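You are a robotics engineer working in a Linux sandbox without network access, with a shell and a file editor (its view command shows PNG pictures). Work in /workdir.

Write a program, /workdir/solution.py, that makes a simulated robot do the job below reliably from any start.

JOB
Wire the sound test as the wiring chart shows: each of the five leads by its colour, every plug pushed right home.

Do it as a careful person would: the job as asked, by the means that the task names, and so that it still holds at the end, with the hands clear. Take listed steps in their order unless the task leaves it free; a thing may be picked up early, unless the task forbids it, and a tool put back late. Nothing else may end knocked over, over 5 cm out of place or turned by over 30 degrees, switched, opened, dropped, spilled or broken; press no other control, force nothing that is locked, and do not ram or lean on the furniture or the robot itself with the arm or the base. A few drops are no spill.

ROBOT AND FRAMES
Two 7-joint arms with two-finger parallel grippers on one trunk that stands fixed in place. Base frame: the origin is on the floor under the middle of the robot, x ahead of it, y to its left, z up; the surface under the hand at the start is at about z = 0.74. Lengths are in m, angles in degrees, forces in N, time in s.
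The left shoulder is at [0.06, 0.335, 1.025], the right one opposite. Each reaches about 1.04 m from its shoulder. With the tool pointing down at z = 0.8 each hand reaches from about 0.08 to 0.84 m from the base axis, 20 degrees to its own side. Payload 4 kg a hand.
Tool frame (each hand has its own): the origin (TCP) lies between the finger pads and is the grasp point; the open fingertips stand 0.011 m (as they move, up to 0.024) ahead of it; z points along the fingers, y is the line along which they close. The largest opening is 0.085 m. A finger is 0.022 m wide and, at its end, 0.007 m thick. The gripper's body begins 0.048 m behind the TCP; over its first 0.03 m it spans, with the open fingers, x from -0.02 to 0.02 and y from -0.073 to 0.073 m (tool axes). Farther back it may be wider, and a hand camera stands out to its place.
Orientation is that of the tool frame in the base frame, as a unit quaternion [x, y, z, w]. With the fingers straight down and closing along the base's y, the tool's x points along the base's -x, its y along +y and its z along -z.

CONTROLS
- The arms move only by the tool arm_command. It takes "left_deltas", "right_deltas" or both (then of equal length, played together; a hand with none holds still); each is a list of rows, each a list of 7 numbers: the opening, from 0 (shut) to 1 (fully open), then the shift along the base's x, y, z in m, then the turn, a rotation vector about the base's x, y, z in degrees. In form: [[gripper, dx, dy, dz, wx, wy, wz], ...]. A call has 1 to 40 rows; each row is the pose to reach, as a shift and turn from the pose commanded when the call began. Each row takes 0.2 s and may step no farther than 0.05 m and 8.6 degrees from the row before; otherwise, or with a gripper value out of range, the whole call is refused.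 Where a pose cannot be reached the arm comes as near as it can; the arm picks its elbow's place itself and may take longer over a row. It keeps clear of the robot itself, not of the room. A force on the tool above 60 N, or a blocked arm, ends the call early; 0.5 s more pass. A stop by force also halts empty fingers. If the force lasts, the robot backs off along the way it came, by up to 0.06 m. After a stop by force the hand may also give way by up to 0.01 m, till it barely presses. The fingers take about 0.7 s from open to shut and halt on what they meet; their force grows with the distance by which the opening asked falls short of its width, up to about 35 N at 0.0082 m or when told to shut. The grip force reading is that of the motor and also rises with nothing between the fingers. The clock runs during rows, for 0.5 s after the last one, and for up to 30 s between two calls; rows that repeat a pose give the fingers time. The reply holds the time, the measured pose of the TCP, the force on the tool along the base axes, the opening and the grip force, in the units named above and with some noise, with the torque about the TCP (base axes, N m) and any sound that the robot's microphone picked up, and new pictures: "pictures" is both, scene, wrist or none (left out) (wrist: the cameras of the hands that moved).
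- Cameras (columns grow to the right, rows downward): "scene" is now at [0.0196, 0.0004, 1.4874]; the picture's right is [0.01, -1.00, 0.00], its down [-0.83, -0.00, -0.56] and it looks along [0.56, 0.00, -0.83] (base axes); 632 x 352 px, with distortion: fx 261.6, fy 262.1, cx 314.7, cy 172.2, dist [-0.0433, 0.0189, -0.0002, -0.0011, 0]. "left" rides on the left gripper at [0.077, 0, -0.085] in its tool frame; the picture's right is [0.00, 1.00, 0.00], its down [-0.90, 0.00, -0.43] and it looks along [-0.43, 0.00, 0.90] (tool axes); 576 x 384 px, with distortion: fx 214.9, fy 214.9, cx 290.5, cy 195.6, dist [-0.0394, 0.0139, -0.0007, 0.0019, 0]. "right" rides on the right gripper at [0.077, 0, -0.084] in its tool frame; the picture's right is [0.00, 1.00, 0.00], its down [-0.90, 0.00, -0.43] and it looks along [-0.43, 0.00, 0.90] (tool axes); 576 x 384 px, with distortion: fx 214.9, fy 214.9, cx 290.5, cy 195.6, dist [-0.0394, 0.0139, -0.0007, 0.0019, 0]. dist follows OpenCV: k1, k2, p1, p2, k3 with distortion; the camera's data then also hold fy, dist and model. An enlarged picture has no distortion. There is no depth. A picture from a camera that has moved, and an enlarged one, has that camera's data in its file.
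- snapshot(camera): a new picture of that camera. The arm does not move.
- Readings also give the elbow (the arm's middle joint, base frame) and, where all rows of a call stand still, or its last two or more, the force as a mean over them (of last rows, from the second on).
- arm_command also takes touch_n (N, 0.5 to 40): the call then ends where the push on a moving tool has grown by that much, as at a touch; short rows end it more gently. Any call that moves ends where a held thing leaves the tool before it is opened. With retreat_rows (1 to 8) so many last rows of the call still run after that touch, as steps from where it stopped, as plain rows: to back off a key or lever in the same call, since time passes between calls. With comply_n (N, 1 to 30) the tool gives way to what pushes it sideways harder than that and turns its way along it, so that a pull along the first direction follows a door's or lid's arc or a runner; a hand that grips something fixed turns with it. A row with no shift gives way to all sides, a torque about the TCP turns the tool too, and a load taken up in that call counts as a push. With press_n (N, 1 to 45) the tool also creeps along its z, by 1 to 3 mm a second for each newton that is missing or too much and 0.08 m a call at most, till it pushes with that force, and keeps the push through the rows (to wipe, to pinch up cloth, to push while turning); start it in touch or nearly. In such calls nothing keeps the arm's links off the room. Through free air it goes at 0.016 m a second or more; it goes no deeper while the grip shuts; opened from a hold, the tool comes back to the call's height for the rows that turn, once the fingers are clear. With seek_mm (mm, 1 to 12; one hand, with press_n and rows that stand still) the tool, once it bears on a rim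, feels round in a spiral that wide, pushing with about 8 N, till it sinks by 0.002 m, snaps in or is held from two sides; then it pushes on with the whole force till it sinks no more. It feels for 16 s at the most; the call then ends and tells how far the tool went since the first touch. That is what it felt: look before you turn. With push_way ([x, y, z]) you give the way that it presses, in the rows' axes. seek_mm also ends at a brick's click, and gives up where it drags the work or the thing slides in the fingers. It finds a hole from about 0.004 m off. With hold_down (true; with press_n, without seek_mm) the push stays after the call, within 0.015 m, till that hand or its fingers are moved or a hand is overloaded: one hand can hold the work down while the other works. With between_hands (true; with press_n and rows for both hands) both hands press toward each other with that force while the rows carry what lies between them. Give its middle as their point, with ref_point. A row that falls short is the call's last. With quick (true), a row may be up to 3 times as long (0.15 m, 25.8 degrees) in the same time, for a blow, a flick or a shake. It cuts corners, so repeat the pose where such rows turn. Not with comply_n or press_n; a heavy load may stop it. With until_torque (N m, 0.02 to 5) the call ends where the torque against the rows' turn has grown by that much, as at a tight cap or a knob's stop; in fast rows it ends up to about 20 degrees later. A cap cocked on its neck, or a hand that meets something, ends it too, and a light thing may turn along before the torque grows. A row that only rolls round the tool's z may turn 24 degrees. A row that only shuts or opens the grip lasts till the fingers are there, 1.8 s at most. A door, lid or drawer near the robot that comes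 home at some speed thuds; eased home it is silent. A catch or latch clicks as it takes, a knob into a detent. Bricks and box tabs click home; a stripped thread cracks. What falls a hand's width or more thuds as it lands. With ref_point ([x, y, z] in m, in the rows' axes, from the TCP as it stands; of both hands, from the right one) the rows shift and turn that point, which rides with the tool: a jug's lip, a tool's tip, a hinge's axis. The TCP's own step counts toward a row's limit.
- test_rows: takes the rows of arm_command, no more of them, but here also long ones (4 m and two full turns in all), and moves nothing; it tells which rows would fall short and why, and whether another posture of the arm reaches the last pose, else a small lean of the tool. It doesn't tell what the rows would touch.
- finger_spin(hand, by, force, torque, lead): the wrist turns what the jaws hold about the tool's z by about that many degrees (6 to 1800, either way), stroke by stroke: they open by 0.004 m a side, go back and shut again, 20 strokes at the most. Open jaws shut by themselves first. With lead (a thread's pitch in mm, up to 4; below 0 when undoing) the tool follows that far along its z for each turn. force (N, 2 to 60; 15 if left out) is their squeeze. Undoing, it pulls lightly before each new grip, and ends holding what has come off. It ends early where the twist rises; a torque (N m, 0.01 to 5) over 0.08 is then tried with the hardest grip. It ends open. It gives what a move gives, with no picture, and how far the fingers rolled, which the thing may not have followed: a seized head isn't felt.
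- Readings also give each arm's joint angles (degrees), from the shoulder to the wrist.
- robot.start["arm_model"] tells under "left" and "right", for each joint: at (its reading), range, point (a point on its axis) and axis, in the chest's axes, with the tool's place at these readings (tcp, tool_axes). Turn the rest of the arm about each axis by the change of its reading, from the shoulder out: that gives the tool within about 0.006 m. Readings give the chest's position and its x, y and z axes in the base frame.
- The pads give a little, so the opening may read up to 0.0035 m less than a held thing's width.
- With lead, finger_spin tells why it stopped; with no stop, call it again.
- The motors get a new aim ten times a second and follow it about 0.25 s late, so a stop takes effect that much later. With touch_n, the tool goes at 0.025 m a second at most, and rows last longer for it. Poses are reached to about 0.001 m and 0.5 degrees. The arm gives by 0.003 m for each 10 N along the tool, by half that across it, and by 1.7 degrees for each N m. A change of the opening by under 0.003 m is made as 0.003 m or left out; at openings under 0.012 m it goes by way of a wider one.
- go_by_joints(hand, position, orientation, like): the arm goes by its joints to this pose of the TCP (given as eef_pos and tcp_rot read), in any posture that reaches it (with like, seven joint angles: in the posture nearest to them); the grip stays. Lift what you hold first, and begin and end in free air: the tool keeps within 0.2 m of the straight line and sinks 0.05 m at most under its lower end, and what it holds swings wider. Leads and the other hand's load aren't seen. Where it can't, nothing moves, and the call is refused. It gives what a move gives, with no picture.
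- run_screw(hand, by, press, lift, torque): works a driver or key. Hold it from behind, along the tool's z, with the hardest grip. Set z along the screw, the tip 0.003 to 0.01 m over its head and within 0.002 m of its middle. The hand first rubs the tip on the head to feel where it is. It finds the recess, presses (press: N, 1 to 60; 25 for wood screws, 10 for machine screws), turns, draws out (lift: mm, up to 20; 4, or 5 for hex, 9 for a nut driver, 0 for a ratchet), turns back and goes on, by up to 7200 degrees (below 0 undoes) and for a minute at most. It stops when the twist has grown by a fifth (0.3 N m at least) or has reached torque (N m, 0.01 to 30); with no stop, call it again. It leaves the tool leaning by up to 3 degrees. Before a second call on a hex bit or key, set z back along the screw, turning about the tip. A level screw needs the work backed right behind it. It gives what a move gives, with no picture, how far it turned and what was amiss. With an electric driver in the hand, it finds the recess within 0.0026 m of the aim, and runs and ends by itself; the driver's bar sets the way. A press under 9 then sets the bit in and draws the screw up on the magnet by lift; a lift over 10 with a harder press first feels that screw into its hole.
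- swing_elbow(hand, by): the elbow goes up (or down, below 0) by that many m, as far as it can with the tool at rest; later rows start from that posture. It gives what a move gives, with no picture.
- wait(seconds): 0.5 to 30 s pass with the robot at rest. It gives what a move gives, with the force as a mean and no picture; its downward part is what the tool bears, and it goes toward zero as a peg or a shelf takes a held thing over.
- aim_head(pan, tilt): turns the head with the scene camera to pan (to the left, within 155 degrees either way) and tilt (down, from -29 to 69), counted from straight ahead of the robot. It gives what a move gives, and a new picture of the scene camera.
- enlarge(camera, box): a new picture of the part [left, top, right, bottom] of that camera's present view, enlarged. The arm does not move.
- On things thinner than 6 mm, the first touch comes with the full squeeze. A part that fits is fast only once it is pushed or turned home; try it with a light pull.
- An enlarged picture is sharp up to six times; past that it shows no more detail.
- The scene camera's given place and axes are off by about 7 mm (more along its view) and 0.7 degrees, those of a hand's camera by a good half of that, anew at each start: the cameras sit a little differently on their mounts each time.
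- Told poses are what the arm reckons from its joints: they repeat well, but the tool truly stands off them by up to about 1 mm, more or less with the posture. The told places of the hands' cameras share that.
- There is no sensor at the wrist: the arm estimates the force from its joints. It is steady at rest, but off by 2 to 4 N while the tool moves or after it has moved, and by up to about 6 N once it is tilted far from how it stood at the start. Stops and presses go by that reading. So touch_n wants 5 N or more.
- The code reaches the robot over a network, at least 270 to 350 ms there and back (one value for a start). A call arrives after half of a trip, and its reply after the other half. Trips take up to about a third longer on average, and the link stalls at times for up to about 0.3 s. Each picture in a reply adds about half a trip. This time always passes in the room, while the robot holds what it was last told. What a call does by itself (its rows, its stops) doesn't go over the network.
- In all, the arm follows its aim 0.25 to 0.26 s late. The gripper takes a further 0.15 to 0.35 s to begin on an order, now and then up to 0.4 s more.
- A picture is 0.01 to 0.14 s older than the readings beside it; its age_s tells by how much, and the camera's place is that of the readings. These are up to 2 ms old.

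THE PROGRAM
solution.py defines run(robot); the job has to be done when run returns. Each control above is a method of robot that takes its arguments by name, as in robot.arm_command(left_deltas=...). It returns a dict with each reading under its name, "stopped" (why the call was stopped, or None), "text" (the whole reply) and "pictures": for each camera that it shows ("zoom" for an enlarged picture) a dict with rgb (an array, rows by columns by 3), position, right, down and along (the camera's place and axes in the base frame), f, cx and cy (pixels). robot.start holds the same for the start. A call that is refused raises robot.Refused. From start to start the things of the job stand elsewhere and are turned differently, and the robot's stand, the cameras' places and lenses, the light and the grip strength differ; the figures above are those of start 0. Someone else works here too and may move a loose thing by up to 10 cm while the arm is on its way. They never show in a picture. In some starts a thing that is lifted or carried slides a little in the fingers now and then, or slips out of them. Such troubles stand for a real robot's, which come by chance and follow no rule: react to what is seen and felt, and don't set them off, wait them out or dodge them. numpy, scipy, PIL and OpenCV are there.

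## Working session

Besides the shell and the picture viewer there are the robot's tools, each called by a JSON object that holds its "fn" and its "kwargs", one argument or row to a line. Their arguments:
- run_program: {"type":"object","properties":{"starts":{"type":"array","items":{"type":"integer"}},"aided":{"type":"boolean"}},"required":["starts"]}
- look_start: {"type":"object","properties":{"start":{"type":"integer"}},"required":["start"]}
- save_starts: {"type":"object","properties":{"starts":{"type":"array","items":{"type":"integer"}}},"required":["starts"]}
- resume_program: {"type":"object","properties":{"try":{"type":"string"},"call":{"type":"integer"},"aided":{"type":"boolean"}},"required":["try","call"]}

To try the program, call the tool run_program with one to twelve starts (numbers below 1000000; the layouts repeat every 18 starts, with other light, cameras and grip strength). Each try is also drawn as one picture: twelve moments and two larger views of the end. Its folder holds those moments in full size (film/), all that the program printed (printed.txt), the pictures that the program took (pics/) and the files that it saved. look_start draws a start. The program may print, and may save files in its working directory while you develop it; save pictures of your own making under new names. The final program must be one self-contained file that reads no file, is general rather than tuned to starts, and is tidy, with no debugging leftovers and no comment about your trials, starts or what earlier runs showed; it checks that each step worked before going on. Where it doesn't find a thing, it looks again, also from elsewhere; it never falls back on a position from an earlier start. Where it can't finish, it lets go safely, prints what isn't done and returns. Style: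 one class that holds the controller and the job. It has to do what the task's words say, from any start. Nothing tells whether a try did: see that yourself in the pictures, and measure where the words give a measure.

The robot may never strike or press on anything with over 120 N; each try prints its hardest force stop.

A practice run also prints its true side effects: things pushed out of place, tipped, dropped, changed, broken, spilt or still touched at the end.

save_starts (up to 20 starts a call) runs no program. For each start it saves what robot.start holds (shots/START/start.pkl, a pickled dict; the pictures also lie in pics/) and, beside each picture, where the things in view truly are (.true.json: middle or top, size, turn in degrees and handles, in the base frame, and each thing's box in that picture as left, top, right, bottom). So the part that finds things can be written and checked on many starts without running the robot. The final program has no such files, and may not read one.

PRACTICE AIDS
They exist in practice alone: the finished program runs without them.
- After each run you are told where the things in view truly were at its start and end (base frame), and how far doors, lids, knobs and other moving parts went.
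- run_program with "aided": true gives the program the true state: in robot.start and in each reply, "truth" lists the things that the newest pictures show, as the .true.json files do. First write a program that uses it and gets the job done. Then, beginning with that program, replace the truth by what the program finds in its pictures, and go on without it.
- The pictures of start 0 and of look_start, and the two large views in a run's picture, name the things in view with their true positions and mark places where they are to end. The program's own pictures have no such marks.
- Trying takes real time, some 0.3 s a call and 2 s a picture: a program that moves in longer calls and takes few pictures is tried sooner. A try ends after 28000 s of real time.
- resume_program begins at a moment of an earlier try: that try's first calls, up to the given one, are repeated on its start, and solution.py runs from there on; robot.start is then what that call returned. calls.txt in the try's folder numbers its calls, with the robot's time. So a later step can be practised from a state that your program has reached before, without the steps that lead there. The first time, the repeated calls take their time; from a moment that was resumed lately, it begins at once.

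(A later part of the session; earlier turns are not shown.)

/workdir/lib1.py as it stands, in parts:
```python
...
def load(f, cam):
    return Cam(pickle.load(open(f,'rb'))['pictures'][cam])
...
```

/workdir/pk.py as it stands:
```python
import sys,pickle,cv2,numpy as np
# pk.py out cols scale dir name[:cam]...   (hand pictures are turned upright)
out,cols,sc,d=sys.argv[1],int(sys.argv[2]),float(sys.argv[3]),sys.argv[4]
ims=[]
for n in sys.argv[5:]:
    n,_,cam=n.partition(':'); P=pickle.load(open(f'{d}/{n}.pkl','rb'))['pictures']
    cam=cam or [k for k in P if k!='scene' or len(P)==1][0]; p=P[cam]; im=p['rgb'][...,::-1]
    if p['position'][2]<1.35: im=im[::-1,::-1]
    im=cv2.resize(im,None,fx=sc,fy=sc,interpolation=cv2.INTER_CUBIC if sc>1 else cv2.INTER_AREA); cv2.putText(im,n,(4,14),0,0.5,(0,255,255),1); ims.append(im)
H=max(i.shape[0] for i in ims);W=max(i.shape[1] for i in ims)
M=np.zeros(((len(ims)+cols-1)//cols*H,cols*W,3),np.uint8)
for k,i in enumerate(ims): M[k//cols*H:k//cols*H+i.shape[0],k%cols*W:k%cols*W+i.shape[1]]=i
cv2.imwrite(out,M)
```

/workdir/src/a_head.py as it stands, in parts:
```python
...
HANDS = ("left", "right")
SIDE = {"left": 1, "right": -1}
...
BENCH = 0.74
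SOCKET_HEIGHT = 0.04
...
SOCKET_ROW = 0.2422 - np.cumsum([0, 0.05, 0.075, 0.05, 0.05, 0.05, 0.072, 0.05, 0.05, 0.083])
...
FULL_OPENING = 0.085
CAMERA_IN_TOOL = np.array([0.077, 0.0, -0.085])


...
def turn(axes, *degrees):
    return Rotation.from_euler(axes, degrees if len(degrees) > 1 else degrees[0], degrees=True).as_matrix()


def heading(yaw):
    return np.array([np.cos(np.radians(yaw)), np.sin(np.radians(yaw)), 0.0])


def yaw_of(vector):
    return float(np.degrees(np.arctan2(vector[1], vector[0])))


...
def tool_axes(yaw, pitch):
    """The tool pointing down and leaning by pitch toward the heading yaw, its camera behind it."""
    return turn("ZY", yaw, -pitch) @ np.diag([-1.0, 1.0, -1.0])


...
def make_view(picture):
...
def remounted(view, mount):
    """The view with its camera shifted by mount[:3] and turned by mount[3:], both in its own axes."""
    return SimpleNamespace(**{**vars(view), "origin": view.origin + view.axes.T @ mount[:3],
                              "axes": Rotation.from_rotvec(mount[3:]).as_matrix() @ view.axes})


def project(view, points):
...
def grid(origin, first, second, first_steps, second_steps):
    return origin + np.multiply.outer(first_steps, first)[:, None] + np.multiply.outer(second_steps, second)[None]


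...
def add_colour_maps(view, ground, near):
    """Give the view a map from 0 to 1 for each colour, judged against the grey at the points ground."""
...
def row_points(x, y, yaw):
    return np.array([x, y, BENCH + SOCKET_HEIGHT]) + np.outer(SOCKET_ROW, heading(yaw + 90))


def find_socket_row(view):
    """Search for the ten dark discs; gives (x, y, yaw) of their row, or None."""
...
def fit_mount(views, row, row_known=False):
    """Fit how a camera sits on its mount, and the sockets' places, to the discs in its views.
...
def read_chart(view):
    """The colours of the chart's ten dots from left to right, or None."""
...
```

View /workdir/tmp/top0.png

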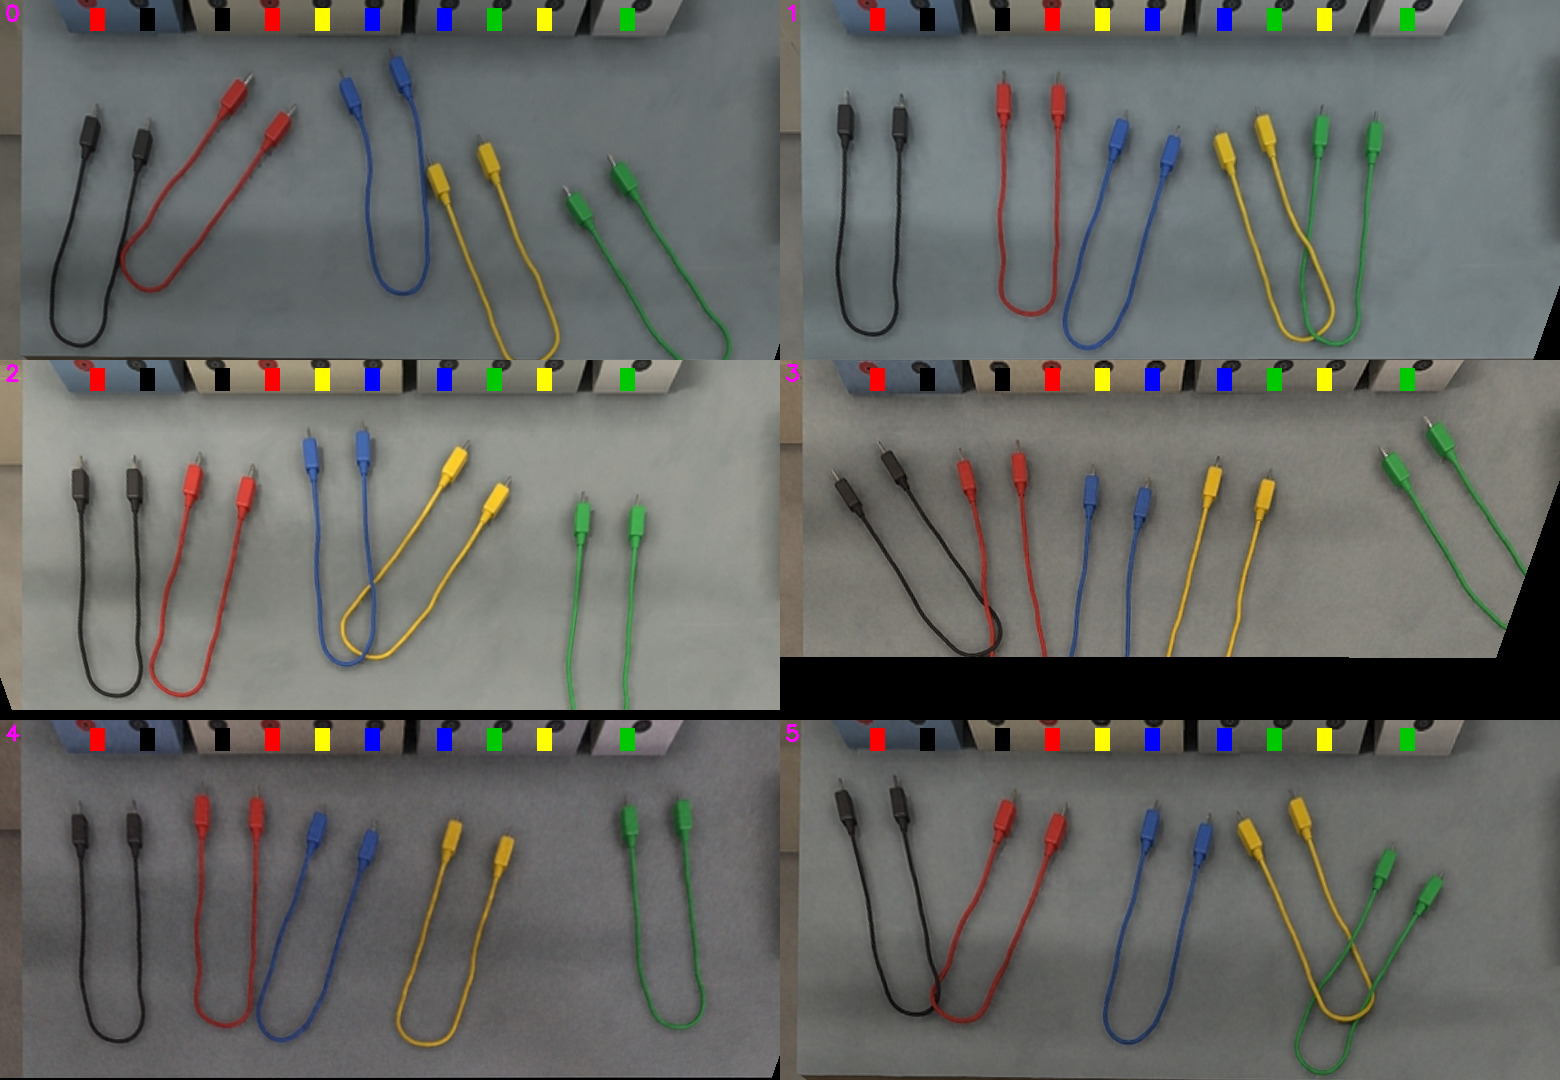

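View /workdir/tmp/top1.png

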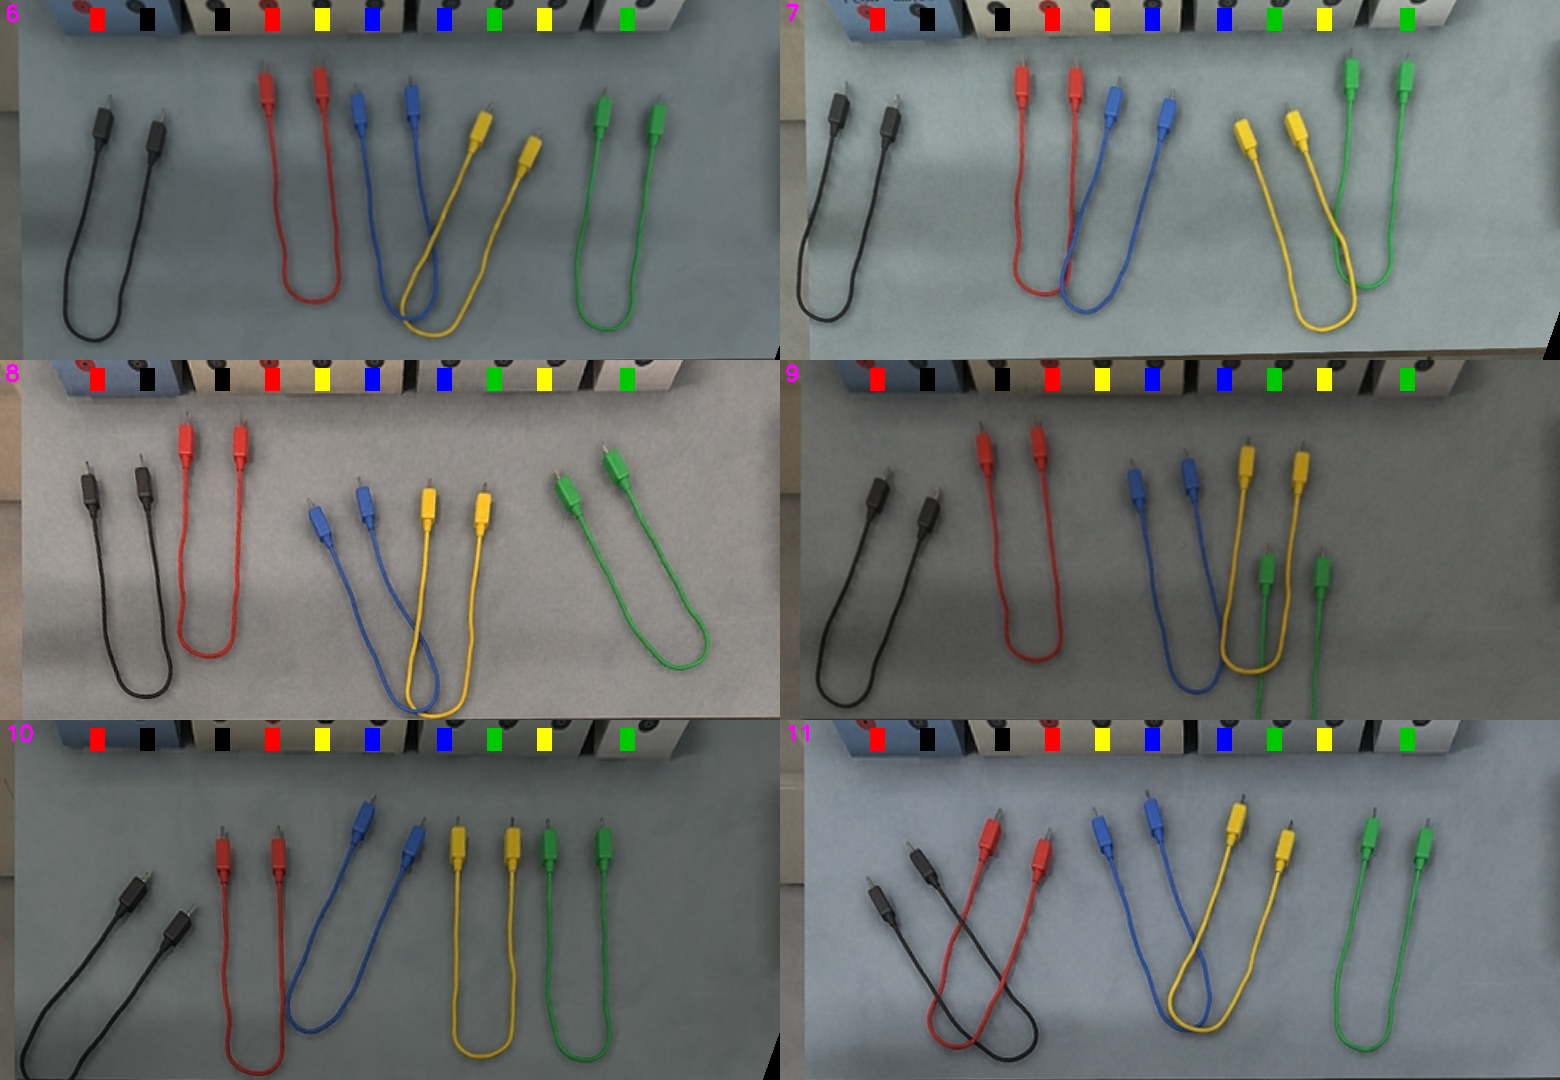

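View /workdir/tmp/top2.png

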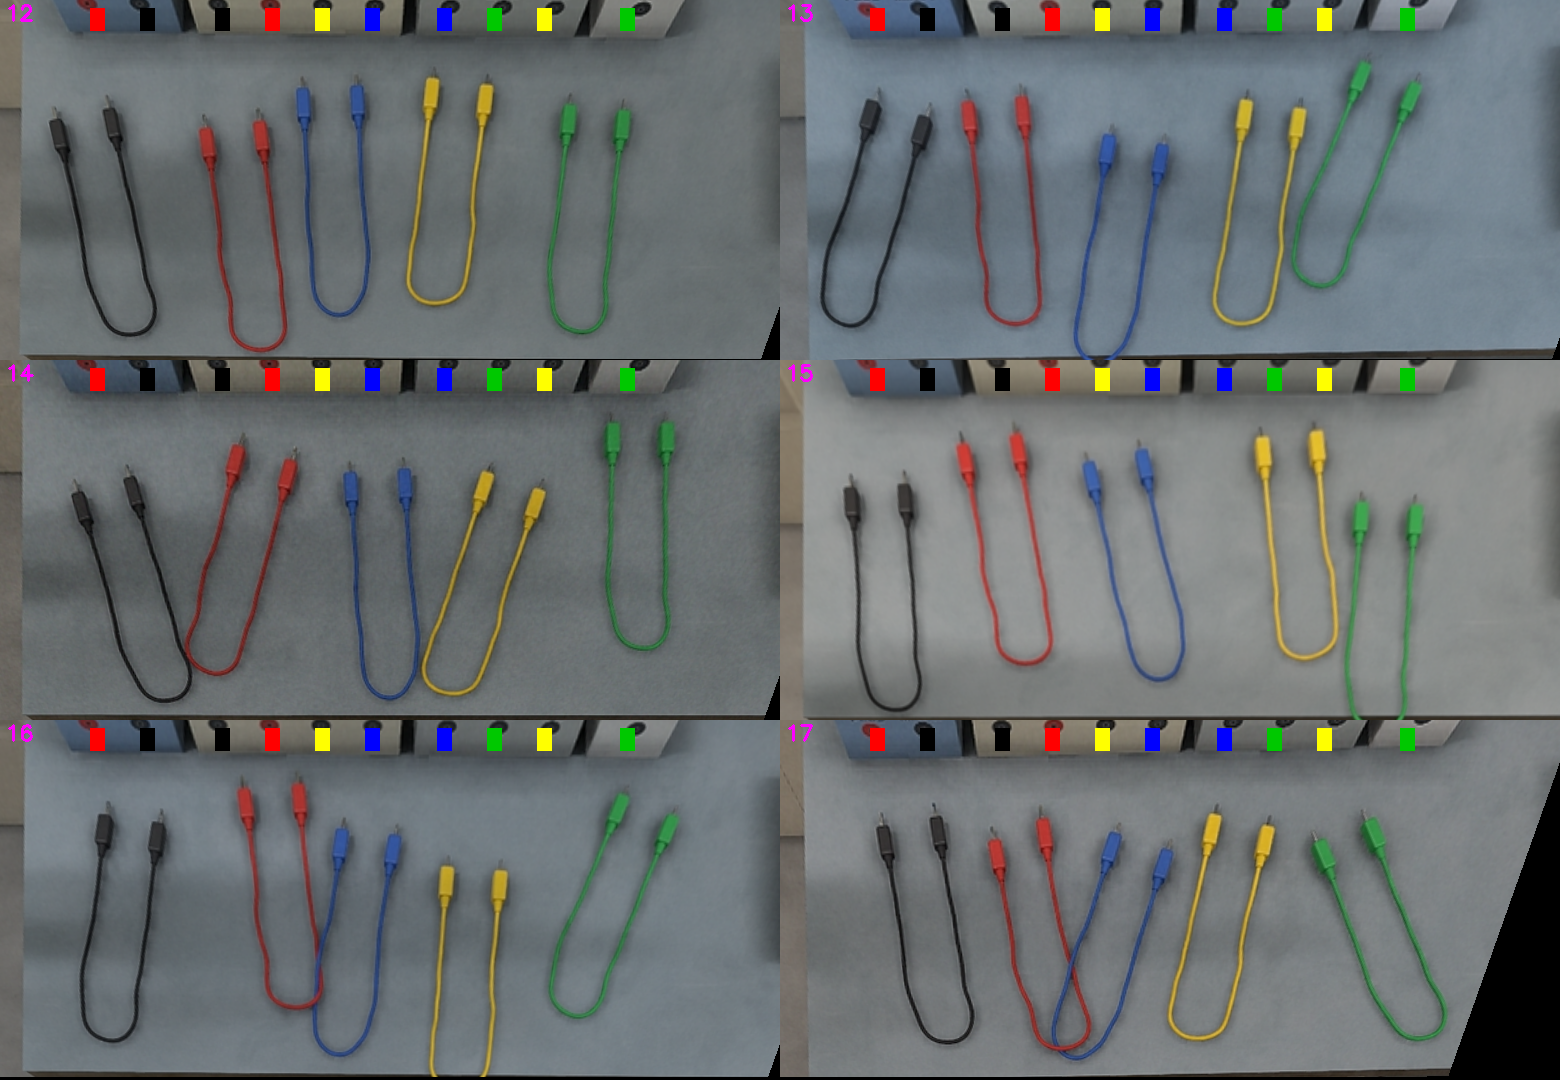

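```bash
cd /workdir && ls runs/006_start0 | head -80 | tr '\n' ' '; echo; cut -c1-330 runs/006_start0/log.txt | sed -n 11,60p; python3 - <<'E'
import pickle
r=pickle.load(open('/workdir/runs/006_start0/0frontz.pkl','rb'))
print(list(r.keys())); print(r['text']); print({k:(v if k!='rgb' else v.shape) for k,v in r['pictures']['zoom'].items()})
r=pickle.load(open('/workdir/runs/006_start0/table.pkl','rb')); print(r['pictures']['zoom']['rgb'].shape, r['pictures']['zoom']['f'])
r=pickle.load(open('/workdir/shots/0/start.pkl','rb'))
for j in r['arm_model']['left']['joints'] if 'joints' in r['arm_model']['left'] else [r['arm_model']['left']]: print(j)
E
```

```text
0after.pkl 0down.pkl 0front.pkl 0frontz.pkl 0hover.pkl 0inz.pkl 0shut.pkl 0shutz.pkl 1after.pkl 1down.pkl 1front.pkl 1frontz.pkl 1hover.pkl 1inz.pkl 1shut.pkl 1shutz.pkl 2after.pkl 2down.pkl 2front.pkl 2frontz.pkl 2hover.pkl 2inz.pkl 2shut.pkl 2shutz.pkl 3after.pkl 3down.pkl 3front.pkl 3frontz.pkl 3hover.pkl 3inz.pkl 3shut.pkl 3shutz.pkl cal.pkl calls.txt film film.png log.txt pics printed.txt solution.py table.pkl 
{'name': 'black plug', 'centre': [0.507, 0.225, 0.747], 'size': [0.014, 0.014, 0.056], 'yaw': -103.0, 'tilt': 90, 'foot_top_z': [0.74, 0.753]}
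down [0.49671613 0.22737422 0.76752923] t 27.4 p [0.4968, 0.2272, 0.7667] q [0.112, 0.985, -0.015, 0.131] F [-0.1, 0.1, -0.8] gap 0.0296 gf 0.0 []
shut t 29.3 p [0.4967, 0.2274, 0.7675] q [0.112, 0.985, -0.015, 0.131] F [0.2, 0.4, -0.1] gap 0.0136 gf 34.2 []
lift t 31.2 p [0.4964, 0.2276, 0.818] q [0.112, 0.985, -0.014, 0.131] F [-0.4, 0.4, -1.9] gap 0.0136 gf 34.2 []
front [0.58320861 0.14609074 0.80044391] t 36.3 p [0.5758, 0.1455, 0.8003] q [0.001, 0.992, -0.001, 0.13] F [0.8, 0.3, -1.6] gap 0.0136 gf 35.0 []
[{'name': 'black plug', 'centre': [0.519, 0.278, 0.747], 'size': [0.014, 0.014, 0.056], 'yaw': -102.0, 'tilt': 90, 'foot_top_z': [0.74, 0.753]}, {'name': 'black plug', 'centre': [0.586, 0.145, 0.78], 'size': [0.014, 0.014, 0.056], 'yaw': -90.0, 'tilt': 91, 'foot_top_z': [0.773, 0.787]}]
in -2 [-2.1 -0.7  0.4] t 38.8 p [0.5811, 0.1454, 0.8008] q [0.001, 0.992, -0.001, 0.13] F [0.0, 0.2, -0.7] gap 0.0136 gf 34.8 []
in 1 [ 0.7 -0.6  0.5] t 40.5 p [0.5839, 0.1455, 0.8009] q [0.001, 0.992, -0.001, 0.13] F [0.0, -0.4, -0.8] gap 0.0136 gf 35.4 []
in 4 [ 4.  -0.6 -0. ] t 42.1 p [0.5872, 0.1455, 0.8004] q [0.001, 0.992, -0.001, 0.128] F [-1.5, -0.4, -3.4] gap 0.0136 gf 34.8 []
in 7 [ 5.4 -0.6 -0.2] t 43.8 p [0.5886, 0.1455, 0.8002] q [0.001, 0.992, -0.001, 0.128] F [-3.5, 0.6, -1.8] gap 0.0136 gf 34.5 []
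in 10 [ 9.6 -0.8 -0.2] t 45.5 p [0.5928, 0.1453, 0.8002] q [0.001, 0.992, -0.001, 0.129] F [-1.6, 0.6, -1.4] gap 0.0136 gf 35.1 []
in 12 [10.3 -0.8 -0. ] t 47.2 p [0.5935, 0.1453, 0.8004] q [0.001, 0.992, -0.001, 0.127] F [-4.2, 1.0, -1.1] gap 0.0136 gf 35.1 []
in 14 [10.9 -0.5 -0. ] t 48.9 p [0.5941, 0.1456, 0.8004] q [0.001, 0.992, -0.001, 0.127] F [-7.1, 1.8, 0.8] gap 0.0136 gf 34.4 []
in 16 [11.7 -0.7  0.1] t 50.5 p [0.5949, 0.1454, 0.8005] q [0.001, 0.992, 0.0, 0.125] F [-9.4, 1.6, 1.5] gap 0.0136 gf 35.0 []
in 18 [12.3 -0.5 -0. ] t 52.3 p [0.5955, 0.1456, 0.8004] q [0.001, 0.992, 0.0, 0.124] F [-12.1, 1.7, 2.7] gap 0.0136 gf 35.0 []
in 20 [16.8 -0.7  0.1] t 53.9 p [0.6, 0.1454, 0.8005] q [0.001, 0.992, -0.001, 0.125] F [-7.0, 0.6, 0.7] gap 0.0136 gf 34.8 ['heard: snap']
pull 0 [16.7 -0.7 -0. ] t 56.1 p [0.5999, 0.1454, 0.8004] q [0.001, 0.992, -0.002, 0.127] F [-2.9, 0.3, -0.7] gap 0.0136 gf 34.9 []
pull 1 [16.7 -0.7 -0. ] t 57.8 p [0.5999, 0.1454, 0.8004] q [0.001, 0.992, -0.002, 0.128] F [0.2, -0.4, -3.1] gap 0.0136 gf 34.8 []
pull 2 [16.6 -0.6 -0.1] t 59.5 p [0.5998, 0.1455, 0.8003] q [0.001, 0.992, -0.002, 0.129] F [2.9, -0.6, -3.7] gap 0.0136 gf 35.4 []
open t 61.6 p [0.5998, 0.1454, 0.8004] q [0.001, 0.992, -0.001, 0.129] F [0.4, -0.2, -0.2] gap 0.0286 gf 0.1 []
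[{'name': 'black plug', 'centre': [0.52, 0.278, 0.747], 'size': [0.014, 0.014, 0.056], 'yaw': -101.0, 'tilt': 90, 'foot_top_z': [0.74, 0.753]}, {'name': 'black plug', 'centre': [0.61, 0.145, 0.78], 'size': [0.014, 0.014, 0.056], 'yaw': -90.0, 'tilt': 90, 'foot_top_z': [0.773, 0.787]}]
{'name': 'black plug', 'centre': [0.52, 0.278, 0.747], 'size': [0.014, 0.014, 0.056], 'yaw': -101.0, 'tilt': 90, 'foot_top_z': [0.74, 0.753]}
down [0.50963953 0.28001387 0.76752923] t 68.2 p [0.5099, 0.2794, 0.7679] q [0.093, 0.987, -0.014, 0.131] F [-0.2, -1.1, 0.1] gap 0.0286 gf 0.0 []
shut t 69.8 p [0.51, 0.2795, 0.7683] q [0.093, 0.987, -0.014, 0.131] F [-0.2, -1.1, 0.5] gap 0.0136 gf 34.7 []
lift t 71.8 p [0.51, 0.2796, 0.8179] q [0.093, 0.987, -0.014, 0.131] F [0.4, 0.4, -0.4] gap 0.0136 gf 34.4 []
front [0.5830865  0.22097801 0.80059803] t 75.1 p [0.5751, 0.2209, 0.8007] q [-0.001, 0.991, 0.0, 0.131] F [-0.3, -0.7, -0.3] gap 0.0136 gf 35.1 []
[{'name': 'black plug', 'centre': [0.585, 0.221, 0.779], 'size': [0.014, 0.014, 0.056], 'yaw': -90.0, 'tilt': 90, 'foot_top_z': [0.772, 0.786]}, {'name': 'black plug', 'centre': [0.61, 0.145, 0.78], 'size': [0.014, 0.014, 0.056], 'yaw': -90.0, 'tilt': 90, 'foot_top_z': [0.773, 0.787]}]
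seek [17.6 -0.5  1.8] t 80.8 p [0.6007, 0.2205, 0.8024] q [0.003, 0.994, 0.0, 0.112] F [-0.8, -0.2, -1.0] gap 0.0136 gf 34.8 ['the left tool went since the first touch: [0.0112, 0.0003, 0.0011]', 'heard: snap', 'stopped in row 5 (left hand): it sank and bears again, or is held from two sides; the commanded pose is now the measur
wait [17.6 -0.5  1.8] t 82.2 p [0.6007, 0.2205, 0.8024] q [0.003, 0.994, 0.0, 0.112] F [-0.7, -0.2, -1.6] gap 0.0136 gf 34.8 []
pull 0 [17.1 -0.8  1.1] t 84.4 p [0.6002, 0.2202, 0.8017] q [-0.001, 0.992, 0.001, 0.127] F [-2.0, -0.5, -1.5] gap 0.0136 gf 34.8 []
pull 1 [17.  -0.8  1.1] t 86.1 p [0.6001, 0.2202, 0.8017] q [-0.001, 0.992, 0.001, 0.128] F [0.5, -0.5, -3.7] gap 0.0136 gf 35.0 []
pull 2 [17.  -0.8  1.1] t 87.7 p [0.6001, 0.2202, 0.8017] q [-0.001, 0.992, 0.001, 0.129] F [3.3, -0.4, -4.3] gap 0.0136 gf 35.4 []
open t 89.6 p [0.6002, 0.2201, 0.8018] q [-0.001, 0.992, 0.001, 0.129] F [0.7, 0.0, -0.8] gap 0.0286 gf 0.0 []
[{'name': 'black plug', 'centre': [0.61, 0.22, 0.78], 'size': [0.014, 0.014, 0.056], 'yaw': -90.0, 'tilt': 90, 'foot_top_z': [0.773, 0.787]}, {'name': 'black plug', 'centre': [0.61, 0.145, 0.78], 'size': [0.014, 0.014, 0.056], 'yaw': -90.0, 'tilt': 90, 'foot_top_z': [0.773, 0.787]}]
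{'name': 'blue plug', 'centre': [0.558, 0.019, 0.747], 'size': [0.014, 0.014, 0.054], 'yaw': -67.0, 'tilt': 90, 'foot_top_z': [0.74, 0.753]}
down [0.54920515 0.01526681 0.76752923] t 96.1 p [0.5491, 0.015, 0.7672] q [-0.197, 0.972, 0.026, 0.127] F [0.1, -0.3, 0.1] gap 0.0286 gf 0.0 []
shut t 97.9 p [0.5493, 0.0151, 0.7675] q [-0.198, 0.972, 0.026, 0.127] F [0.0, -0.2, 0.3] gap 0.0136 gf 34.9 []
lift t 100.0 p [0.5498, 0.0156, 0.8173] q [-0.198, 0.972, 0.026, 0.126] F [-0.9, 0.7, -1.6] gap 0.0136 gf 34.8 []
front [ 0.5849679  -0.00387925  0.80029217] t 103.3 p [0.5774, -0.0037, 0.7998] q [0.002, 0.992, 0.0, 0.129] F [-0.5, -0.3, 0.7] gap 0.0136 gf 34.6 []
[{'name': 'blue plug', 'centre': [0.587, -0.004, 0.779], 'size': [0.014, 0.014, 0.054], 'yaw': -90.0, 'tilt': 90, 'foot_top_z': [0.772, 0.786]}, {'name': 'blue plug', 'centre': [0.58, -0.031, 0.747], 'size': [0.014, 0.014, 0.054], 'yaw': -67.0, 'tilt': 90, 'foot_top_z': [0.74, 0.753]}]
in -2 [-1.8 -0.4 -0.2] t 106.0 p [0.5832, -0.0043, 0.8001] q [0.002, 0.992, 0.0, 0.129] F [0.8, 1.5, -0.5] gap 0.0136 gf 35.1 []
in 1 [ 1.2 -0.4 -0.2] t 107.6 p [0.5862, -0.0043, 0.8001] q [0.002, 0.992, 0.0, 0.129] F [-0.1, 0.5, -0.9] gap 0.0136 gf 34.7 []
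in 4 [ 3.2 -0.5  0.2] t 109.3 p [0.5882, -0.0044, 0.8005] q [0.003, 0.992, -0.001, 0.129] F [-3.4, 0.1, 0.5] gap 0.0136 gf 34.3 []
in 7 [ 4.5 -0.5  0.5] t 111.0 p [0.5895, -0.0044, 0.8008] q [0.003, 0.992, 0.0, 0.128] F [-5.9, -0.2, 1.4] gap 0.0136 gf 34.9 []
in 10 [ 8.  -0.5  0.7] t 112.7 p [0.593, -0.0044, 0.801] q [0.003, 0.992, 0.0, 0.128] F [-5.0, -0.9, 1.3] gap 0.0136 gf 34.5 []
in 12 [ 8.7 -0.5  0.6] t 114.4 p [0.5937, -0.0044, 0.8009] q [0.003, 0.992, 0.001, 0.127] F [-7.4, -0.1, 2.3] gap 0.0136 gf 34.8 []
in 14 [ 9.5 -0.7  0.7] t 116.1 p [0.5945, -0.0046, 0.801] q [0.003, 0.992, 0.0, 0.125] F [-10.4, 0.2, 3.4] gap 0.0136 gf 35.8 []
in 16 [10.  -0.8  0.7] t 117.8 p [0.595, -0.0047, 0.801] q [0.002, 0.992, 0.001, 0.125] F [-11.5, 0.5, 4.0] gap 0.0136 gf 34.6 []
in 18 [10.4 -0.7  0.7] t 119.5 p [0.5954, -0.0046, 0.801] q [0.002, 0.992, 0.001, 0.124] F [-13.5, 1.0, 4.9] gap 0.0136 gf 35.1 []
pull 0 [10.2 -0.7  0.5] t 121.8 p [0.5952, -0.0046, 0.8008] q [0.001, 0.992, 0.001, 0.128] F [-1.9, -1.2, 0.1] gap 0.0136 gf 34.8 []
['stopped', 'text', '3.93 times; it has an f, cx and cy of its own', 'truth', 'pictures']
3.93 times; it has an f, cx and cy of its own
{'position': array([0.4796, 0.146 , 0.8625]), 'right': array([ 1.5e-03,  1.0e+00, -3.0e-04]), 'down': array([ 0.7622, -0.0009,  0.6473]), 'along': array([ 0.6473, -0.0012, -0.7622]), 'f': 845.4, 'cx': 290.9, 'cy': -37.2, 'age_s': 0.048, 'rgb': (384, 576, 3)}
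(351, 632, 3) 569.0
{'at': [-0.99, 15.07, -33.61, 79.55, 8.29, 87.84, 147.96], 'range': [[-175.0, 175.0], [-126.0, 126.0], [-175.0, 175.0], [2.0, 145.0], [-175.0, 175.0], [-117.0, 117.0], [-175.0, 175.0]], 'point': [[0.06, 0.33, -0.1284], [0.0599, 0.3354, 0.0], [0.1145, 0.3427, 0.2031], [0.1659, 0.3383, 0.4072], [0.3392, 0.2225, 0.4002], [0.4288, 0.1662, 0.3962], [0.4287, 0.1661, 0.2288]], 'axis': [[0.0, 0.0, -1.0], [-0.0173, 0.9999, 0.0], [0.26, 0.0045, 0.9656], [0.52, 0.8419, -0.1439], [0.8473, -0.5298, -0.0378], [0.5302, 0.8479, 0.0002], [0.0, 0.0002, -1.0]], 'slides': [False, False, False, False, False, False, False], 'tcp': [0.4287, 0.1661, 0.0867], 'tool_axes': [[-1.0, -0.0003, 0.0], [-0.0003, 1.0, 0.0002], [0.0, 0.0002, -1.0]]}
```

```bash
cd /workdir && python3 pk.py tmp/m.png 3 0.8 runs/006_start0 0shutz 0frontz 0inz 1after:left 3hover table
```

```text
(no output)
```

View /workdir/tmp/m.png

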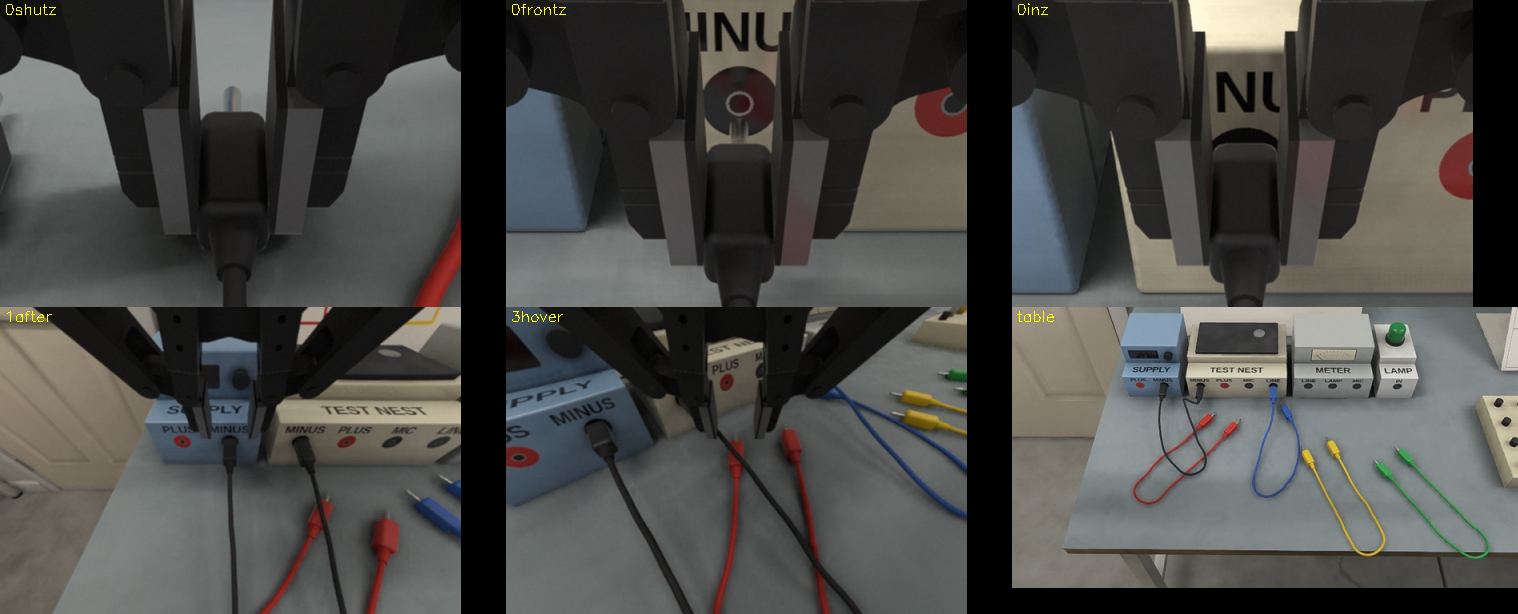

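```bash
cd /workdir
cat > src/b_job.py <<'E'


class Unfinished(Exception):
    """The job cannot go on."""


class SoundTest:
    def __init__(self, robot):
        self.robot = robot
        self.reading = dict(robot.start)
        self.grip = {hand: 1.0 for hand in HANDS}
        self.plain = {camera: make_view(picture) for camera, picture in robot.start["pictures"].items()}
        self.tool_at_plain = {hand: self.pose(hand) for hand in HANDS}
        self.mount = {camera: np.zeros(6) for camera in self.plain}
        self.sockets = {}
        self.row = self.chart = None

    # ------------------------------------------------------------ moving

    def pose(self, hand):
        return (np.array(self.reading[hand + "_eef_pos"], float),
                Rotation.from_quat(self.reading[hand + "_tcp_rot"]).as_matrix())

    def rows(self, hand, poses, step):
        """Rows that lead from where the hand is through the poses, and rest on the last."""
        start, start_axes = at, axes = self.pose(hand)
        rows = []
        for goal, goal_axes in poses:
            swing = Rotation.from_matrix(goal_axes @ axes.T).as_rotvec(degrees=True)
            count = int(max(np.linalg.norm(goal - at) / step, np.linalg.norm(swing) / 7.5)) + 1
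            for share in np.arange(1, count + 1) / count:
                turned = Rotation.from_rotvec(swing * share, degrees=True) * Rotation.from_matrix(axes @ start_axes.T)
                rows.append([self.grip[hand], *(at + (goal - at) * share - start), *turned.as_rotvec(degrees=True)])
            at, axes = goal, goal_axes
        return np.array(rows + rows[-1:] * 2)

    def command(self, rows, **options):
        self.reading = self.robot.arm_command(**{hand + "_deltas": np.asarray(rows[hand], float).tolist() for hand in rows},
                                              **options)
        return self.reading

    def move(self, hand, *poses, step=0.045, **options):
        """Lead one hand through the poses; tells whether it got to the last one."""
        for pose in poses[:-1]:
            if len(self.rows(hand, poses, step)) <= 40:
                break
            if not self.move(hand, pose, step=step):
                return False
            poses = poses[1:]
        rows = self.rows(hand, poses, step)
        while len(rows) > 40:
            if self.command({hand: rows[:36]})["stopped"]:
                return False
            rows = self.rows(hand, poses, step)
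        stopped = self.command({hand: rows}, **options)["stopped"]
        return not stopped and np.linalg.norm(self.pose(hand)[0] - poses[-1][0]) < 0.005

    def set_gap(self, hand, gap):
        self.grip[hand] = gap / FULL_OPENING
        return self.command({hand: [[self.grip[hand], 0, 0, 0, 0, 0, 0]]})[hand + "_finger_gap"]

    def park(self, hand):
        """Take the hand up and aside, from where its camera overlooks the leads."""
        at, axes = self.pose(hand)
        if self.row is None:
            goal = np.array([0.36, 0.40 * SIDE[hand], 1.0]), tool_axes(0, 0)
        else:
            goal = (np.array([self.row[0] - 0.15, 0.55 * self.row[1] + 0.33 * SIDE[hand], 1.0]),
                    turn("x", -33 * SIDE[hand]) @ tool_axes(0, 0))
        if np.linalg.norm(at - goal[0]) > 0.003:
            rise = [(np.array([at[0] - 0.01, at[1], TRAVEL_HEIGHT]), axes)] if at[2] < TRAVEL_HEIGHT - 0.01 else []
            self.move(hand, *rise, goal)

    # ------------------------------------------------------------ looking

    def look(self, camera, points):
        """An enlarged view of the points."""
        plain = self.plain[camera]
        if camera in HANDS:
            (then, axes_then), (now, axes_now) = self.tool_at_plain[camera], self.pose(camera)
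            change = axes_now @ axes_then.T
            plain = SimpleNamespace(**{**vars(plain), "origin": now + change @ (plain.origin - then),
                                       "axes": plain.axes @ change.T})
        uv = project(remounted(plain, self.mount[camera]), np.reshape(points, (-1, 3)))
        size = np.array(plain.rgb.shape[1::-1])
        half = np.maximum(np.ptp(uv, axis=0) / 2 + 2, size / 12)
        middle = np.clip((uv.min(0) + uv.max(0)) / 2, 0, size)
        box = np.clip([middle - half, middle + half], 0, size).round().astype(int).ravel().tolist()
        return remounted(make_view(self.robot.enlarge(camera=camera, box=box)["pictures"]["zoom"]), self.mount[camera])

    def on_bench(self, out, left, height=0.0):
        """The points that lie out from the panel, left of its middle and over the bench."""
        x, y, yaw = self.row
        return grid(np.array([x, y, BENCH + height]), -heading(yaw), heading(yaw + 90), out, left)

    def find_instruments(self):
        for pan, tilt in ((0, 50), (0, 42), (12, 48), (-12, 48), (0, 58)):
            self.reading = self.robot.aim_head(pan=pan, tilt=tilt)
            self.plain["scene"] = make_view(self.reading["pictures"]["scene"])
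            self.row = find_socket_row(self.plain["scene"])
            if self.row is None:
                continue
            self.chart = read_chart(self.look("scene", [self.on_bench([-0.15, -0.3], [-0.3, 0.3], height)
                                                         for height in (0.08, 0.32)]))
            if self.chart is not None:
                return
        raise Unfinished("the sockets or the wiring chart were not found")

    def calibrate(self, hand):
        """Look at the sockets from several sides, to learn their places and how this hand's camera sits."""
        views = []
        for shift in (0.0, 0.04):
            for yaw, pitch, distance, height, left in LOOKS_AT_SOCKETS:
                yaw = self.row[2] + yaw * SIDE[hand]
                aim = self.on_bench([0], [(left + shift) * SIDE[hand]], height)[0, 0]
                self.move(hand, (aim - distance * heading(yaw), tool_axes(yaw, pitch)), pictures="wrist")
                views.append(make_view(self.reading["pictures"][hand]))
            fit = fit_mount(views, self.row)
            if fit is not None and fit[3] < 0.0005 and (fit[2] >= 2).sum() >= 5:
                self.mount[hand], self.sockets[hand] = fit[:2]
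                return
        raise Unfinished(f"the {hand} hand's camera could not make out the sockets")

    def calibrate_head(self):
        sockets = (self.sockets["left"] + self.sockets["right"]) / 2
        yaw = yaw_of(SOCKET_ROW @ (sockets - sockets.mean(0))) - 90
        row = (*(sockets - row_points(0, 0, yaw)).mean(0)[:2], yaw)
        self.mount["scene"][:3] = self.plain["scene"].axes @ np.array([row[0] - self.row[0], row[1] - self.row[1], 0])
        self.row = row
        first = self.mount["scene"]
        fit = fit_mount([self.look("scene", self.on_bench([-0.04, 0.04], [-0.32, 0.3], SOCKET_HEIGHT))], row, True)
        if fit is not None:
            self.mount["scene"] = first + fit[0]

    def overlook(self):
        for hand in HANDS:
            self.park(hand)
        area = self.on_bench(np.linspace(-0.01, 0.26, 4), np.linspace(-0.40, 0.33, 4))
        ground = self.on_bench(np.arange(0.04, 0.26, 0.01), np.arange(-0.35, 0.28, 0.01)).reshape(-1, 3)
        return [add_colour_maps(self.look(camera, area), ground, ground.mean(0)) for camera in ("scene", *HANDS)]

    def prepare(self):
        for hand in HANDS:
            self.park(hand)
        self.find_instruments()
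        for hand in HANDS:
            self.calibrate(hand)
            self.park(hand)
        self.calibrate_head()
E
python3 - <<'E'
s=open('/workdir/src/a_head.py').read()
s=s.replace('''CAMERA_IN_TOOL = np.array([0.077, 0.0, -0.085])
''','''
TRAVEL_HEIGHT = 0.88

# Where a hand looks at the sockets from: yaw, pitch, distance, height, and the aim's offset to the hand's own side.
LOOKS_AT_SOCKETS = ((0, 15, 0.10, 0.12, 0.17), (0, 15, 0.06, 0.075, 0.17), (35, 20, 0.11, 0.09, 0.13),
                    (-35, 5, 0.11, 0.09, 0.05), (0, 25, 0.08, 0.09, 0.0))
''')
open('/workdir/src/a_head.py','w').write(s)
E
cat > src/z_dev.py <<'E'


# ================= DEV =================
import pickle, time, traceback
LOG = open('log.txt', 'w')
np.set_printoptions(precision=4, suppress=True, linewidth=200)
def log(*a): print(*a, file=LOG, flush=True)
def dump(name, obj): pickle.dump(obj, open(name + '.pkl', 'wb'))
def bare(v): return SimpleNamespace(**{k: x for k, x in vars(v).items() if k not in ('maps', 'light')})
class Proxy:
    def __init__(s, r): s.r = r; s.start = r.start; s.Refused = r.Refused; s.n = 0; s.truth = None
    def __getattr__(s, name):
        def call(**kw):
            rep = getattr(s.r, name)(**kw); s.n += 1
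            s.truth = rep.get('truth', s.truth)
            opt = {k: (len(v) if k.endswith('deltas') else v) for k, v in kw.items()}
            hs = [h for h in HANDS if h + '_deltas' in kw]
            extra = [l[:160] for l in rep['text'].split('\n') if not l.startswith(('left', 'right', 'chest', 'head', 't:'))] if name != 'enlarge' else ''
            log(f'    #{s.n} {name} {opt} t={rep.get("t")}', *[f"p{rep[h+'_eef_pos']} F{rep[h+'_force']} gap {rep[h+'_finger_gap']}" for h in hs], extra or '')
            return rep
        return call
E
cat > src/y_exp1.py <<'E'
def run(robot):
    job = SoundTest(Proxy(robot))
    job.prepare()
    log(job.row, job.chart, job.mount, job.sockets)
    views = job.overlook()
    log(job.reading['text'])
    dump('survey', (job.row, job.mount, job.sockets, [bare(v) for v in views]))
E
cat > build.sh <<'E'
#!/bin/bash
cd /workdir
if [ "$1" = final ]; then cat src/a_head.py src/b_job.py > solution.py; else cat src/a_head.py src/b_job.py src/z_dev.py "$@" > solution.py; fi
python3 -m py_compile solution.py && wc -l solution.py
E
chmod +x build.sh; ./build.sh src/y_exp1.py
```

```text
567 solution.py
```

{"fn": "run_program", "kwargs": {
  "starts": [0,3,9],
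  "aided": true
}}

```text
start 0: the program ran to its end; ended at 50 s after 22 calls; force stops 0; side effects: none; picture: runs/007_start0/film.png
truly, at the start (base frame, m): red lead middle [0.44, 0.183, 0.743]; red plug middle [0.557, 0.132, 0.747], turned -126.0 degrees; red plug middle [0.525, 0.088, 0.747], turned -126.0 degrees; black lead middle [0.393, 0.28, 0.743]; black plug middle [0.519, 0.277, 0.747], turned -103.0 degrees; black plug middle [0.507, 0.225, 0.747], turned -103.0 degrees; yellow lead middle [0.371, -0.142, 0.743]; yellow plug middle [0.474, -0.07, 0.747], turned -67.0 degrees; yellow plug middle [0.494, -0.12, 0.747], turned -67.0 degrees; blue lead middle [0.45, -0.031, 0.743]; blue plug middle [0.558, 0.019, 0.747], turned -67.0 degrees; blue plug middle [0.58, -0.031, 0.747], turned -67.0 degrees; green lead middle [0.361, -0.302, 0.743]; green plug middle [0.447, -0.21, 0.747], turned -56.0 degrees; green plug middle [0.477, -0.255, 0.747], turned -56.0 degrees; pressure peg middle [0.438, -0.45, 0.769], turned -90.0 degrees
truly, at the end (base frame, m): red lead middle [0.44, 0.183, 0.743]; red plug middle [0.557, 0.132, 0.747], turned -126.0 degrees; red plug middle [0.525, 0.088, 0.747], turned -126.0 degrees; black lead middle [0.393, 0.28, 0.743]; black plug middle [0.519, 0.277, 0.747], turned -103.0 degrees; black plug middle [0.507, 0.225, 0.747], turned -103.0 degrees; yellow lead middle [0.371, -0.142, 0.743]; yellow plug middle [0.474, -0.07, 0.747], turned -67.0 degrees; yellow plug middle [0.494, -0.12, 0.747], turned -67.0 degrees; blue lead middle [0.45, -0.031, 0.743]; blue plug middle [0.558, 0.019, 0.747], turned -67.0 degrees; blue plug middle [0.58, -0.031, 0.747], turned -67.0 degrees; green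 lead middle [0.361, -0.302, 0.743]; green plug middle [0.447, -0.21, 0.747], turned -56.0 degrees; green plug middle [0.477, -0.255, 0.747], turned -56.0 degrees; pressure peg middle [0.484, -0.45, 0.769], turned -90.0 degrees

start 3: the program ran to its end; ended at 49 s after 22 calls; force stops 0; side effects: none; picture: runs/007_start3/film.png
truly, at the start (base frame, m): red lead middle [0.318, 0.09, 0.743]; red plug middle [0.437, 0.133, 0.747], turned -77.0 degrees; red plug middle [0.444, 0.08, 0.747], turned -86.0 degrees; black lead middle [0.33, 0.163, 0.744]; black plug middle [0.42, 0.253, 0.747], turned -57.0 degrees; black plug middle [0.447, 0.207, 0.747], turned -59.0 degrees; yellow lead middle [0.303, -0.11, 0.743]; yellow plug middle [0.428, -0.113, 0.747], turned -104.0 degrees; yellow plug middle [0.415, -0.166, 0.747], turned -104.0 degrees; blue lead middle [0.293, -0.001, 0.743]; blue plug middle [0.42, 0.008, 0.747], turned -95.0 degrees; blue plug middle [0.408, -0.043, 0.747], turned -103.0 degrees; green lead middle [0.354, -0.385, 0.743]; green plug middle [0.441, -0.295, 0.747], turned -57.0 degrees; green plug middle [0.471, -0.34, 0.747], turned -57.0 degrees; pressure peg middle [0.476, -0.5, 0.769], turned -90.0 degrees
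truly, at the end (base frame, m): red lead middle [0.318, 0.09, 0.743]; red plug middle [0.437, 0.133, 0.747], turned -77.0 degrees; red plug middle [0.444, 0.08, 0.747], turned -86.0 degrees; black lead middle [0.33, 0.163, 0.744]; black plug middle [0.42, 0.253, 0.747], turned -57.0 degrees; black plug middle [0.447, 0.207, 0.747], turned -59.0 degrees; yellow lead middle [0.303, -0.11, 0.743]; yellow plug middle [0.428, -0.113, 0.747], turned -104.0 degrees; yellow plug middle [0.415, -0.166, 0.747], turned -104.0 degrees; blue lead middle [0.293, -0.001, 0.743]; blue plug middle [0.42, 0.008, 0.747], turned -95.0 degrees; blue plug middle [0.408, -0.043, 0.747], turned -103.0 degrees; green lead middle [0.354, -0.385, 0.743]; green plug middle [0.441, -0.295, 0.747], turned -57.0 degrees; green plug middle [0.471, -0.34, 0.747], turned -57.0 degrees; pressure peg middle [0.384, -0.5, 0.769], turned -90.0 degrees

start 9: the program ran to its end; ended at 50 s after 22 calls; force stops 0; side effects: none; picture: runs/007_start9/film.png
truly, at the start (base frame, m): red lead middle [0.443, 0.122, 0.743]; red plug middle [0.563, 0.164, 0.747], turned -83.0 degrees; red plug middle [0.569, 0.111, 0.747], turned -83.0 degrees; black lead middle [0.393, 0.287, 0.743]; black plug middle [0.519, 0.269, 0.747], turned -110.0 degrees; black plug middle [0.5, 0.218, 0.747], turned -110.0 degrees; yellow lead middle [0.426, -0.109, 0.744]; yellow plug middle [0.551, -0.096, 0.747], turned -96.0 degrees; yellow plug middle [0.545, -0.149, 0.747], turned -96.0 degrees; blue lead middle [0.412, -0.036, 0.743]; blue plug middle [0.528, 0.014, 0.747], turned -79.0 degrees; blue plug middle [0.538, -0.039, 0.747], turned -79.0 degrees; green lead middle [0.321, -0.139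, 0.742]; green plug middle [0.445, -0.117, 0.747], turned -94.0 degrees; green plug middle [0.442, -0.171, 0.747], turned -93.0 degrees; pressure peg middle [0.438, -0.45, 0.769], turned -90.0 degrees
truly, at the end (base frame, m): red lead middle [0.443, 0.122, 0.743]; red plug middle [0.563, 0.164, 0.747], turned -83.0 degrees; red plug middle [0.569, 0.111, 0.747], turned -83.0 degrees; black lead middle [0.393, 0.287, 0.743]; black plug middle [0.519, 0.269, 0.747], turned -110.0 degrees; black plug middle [0.5, 0.218, 0.747], turned -110.0 degrees; yellow lead middle [0.426, -0.109, 0.744]; yellow plug middle [0.551, -0.096, 0.747], turned -96.0 degrees; yellow plug middle [0.545, -0.149, 0.747], turned -96.0 degrees; blue lead middle [0.412, -0.036, 0.743]; blue plug middle [0.528, 0.014, 0.747], turned -79.0 degrees; blue plug middle [0.538, -0.039, 0.747], turned -79.0 degrees; green lead middle [0.321, -0.139, 0.742]; green plug middle [0.445, -0.117, 0.747], turned -94.0 degrees; green plug middle [0.442, -0.171, 0.747], turned -93.0 degrees; pressure peg middle [0.484, -0.45, 0.769], turned -90.0 degrees
```

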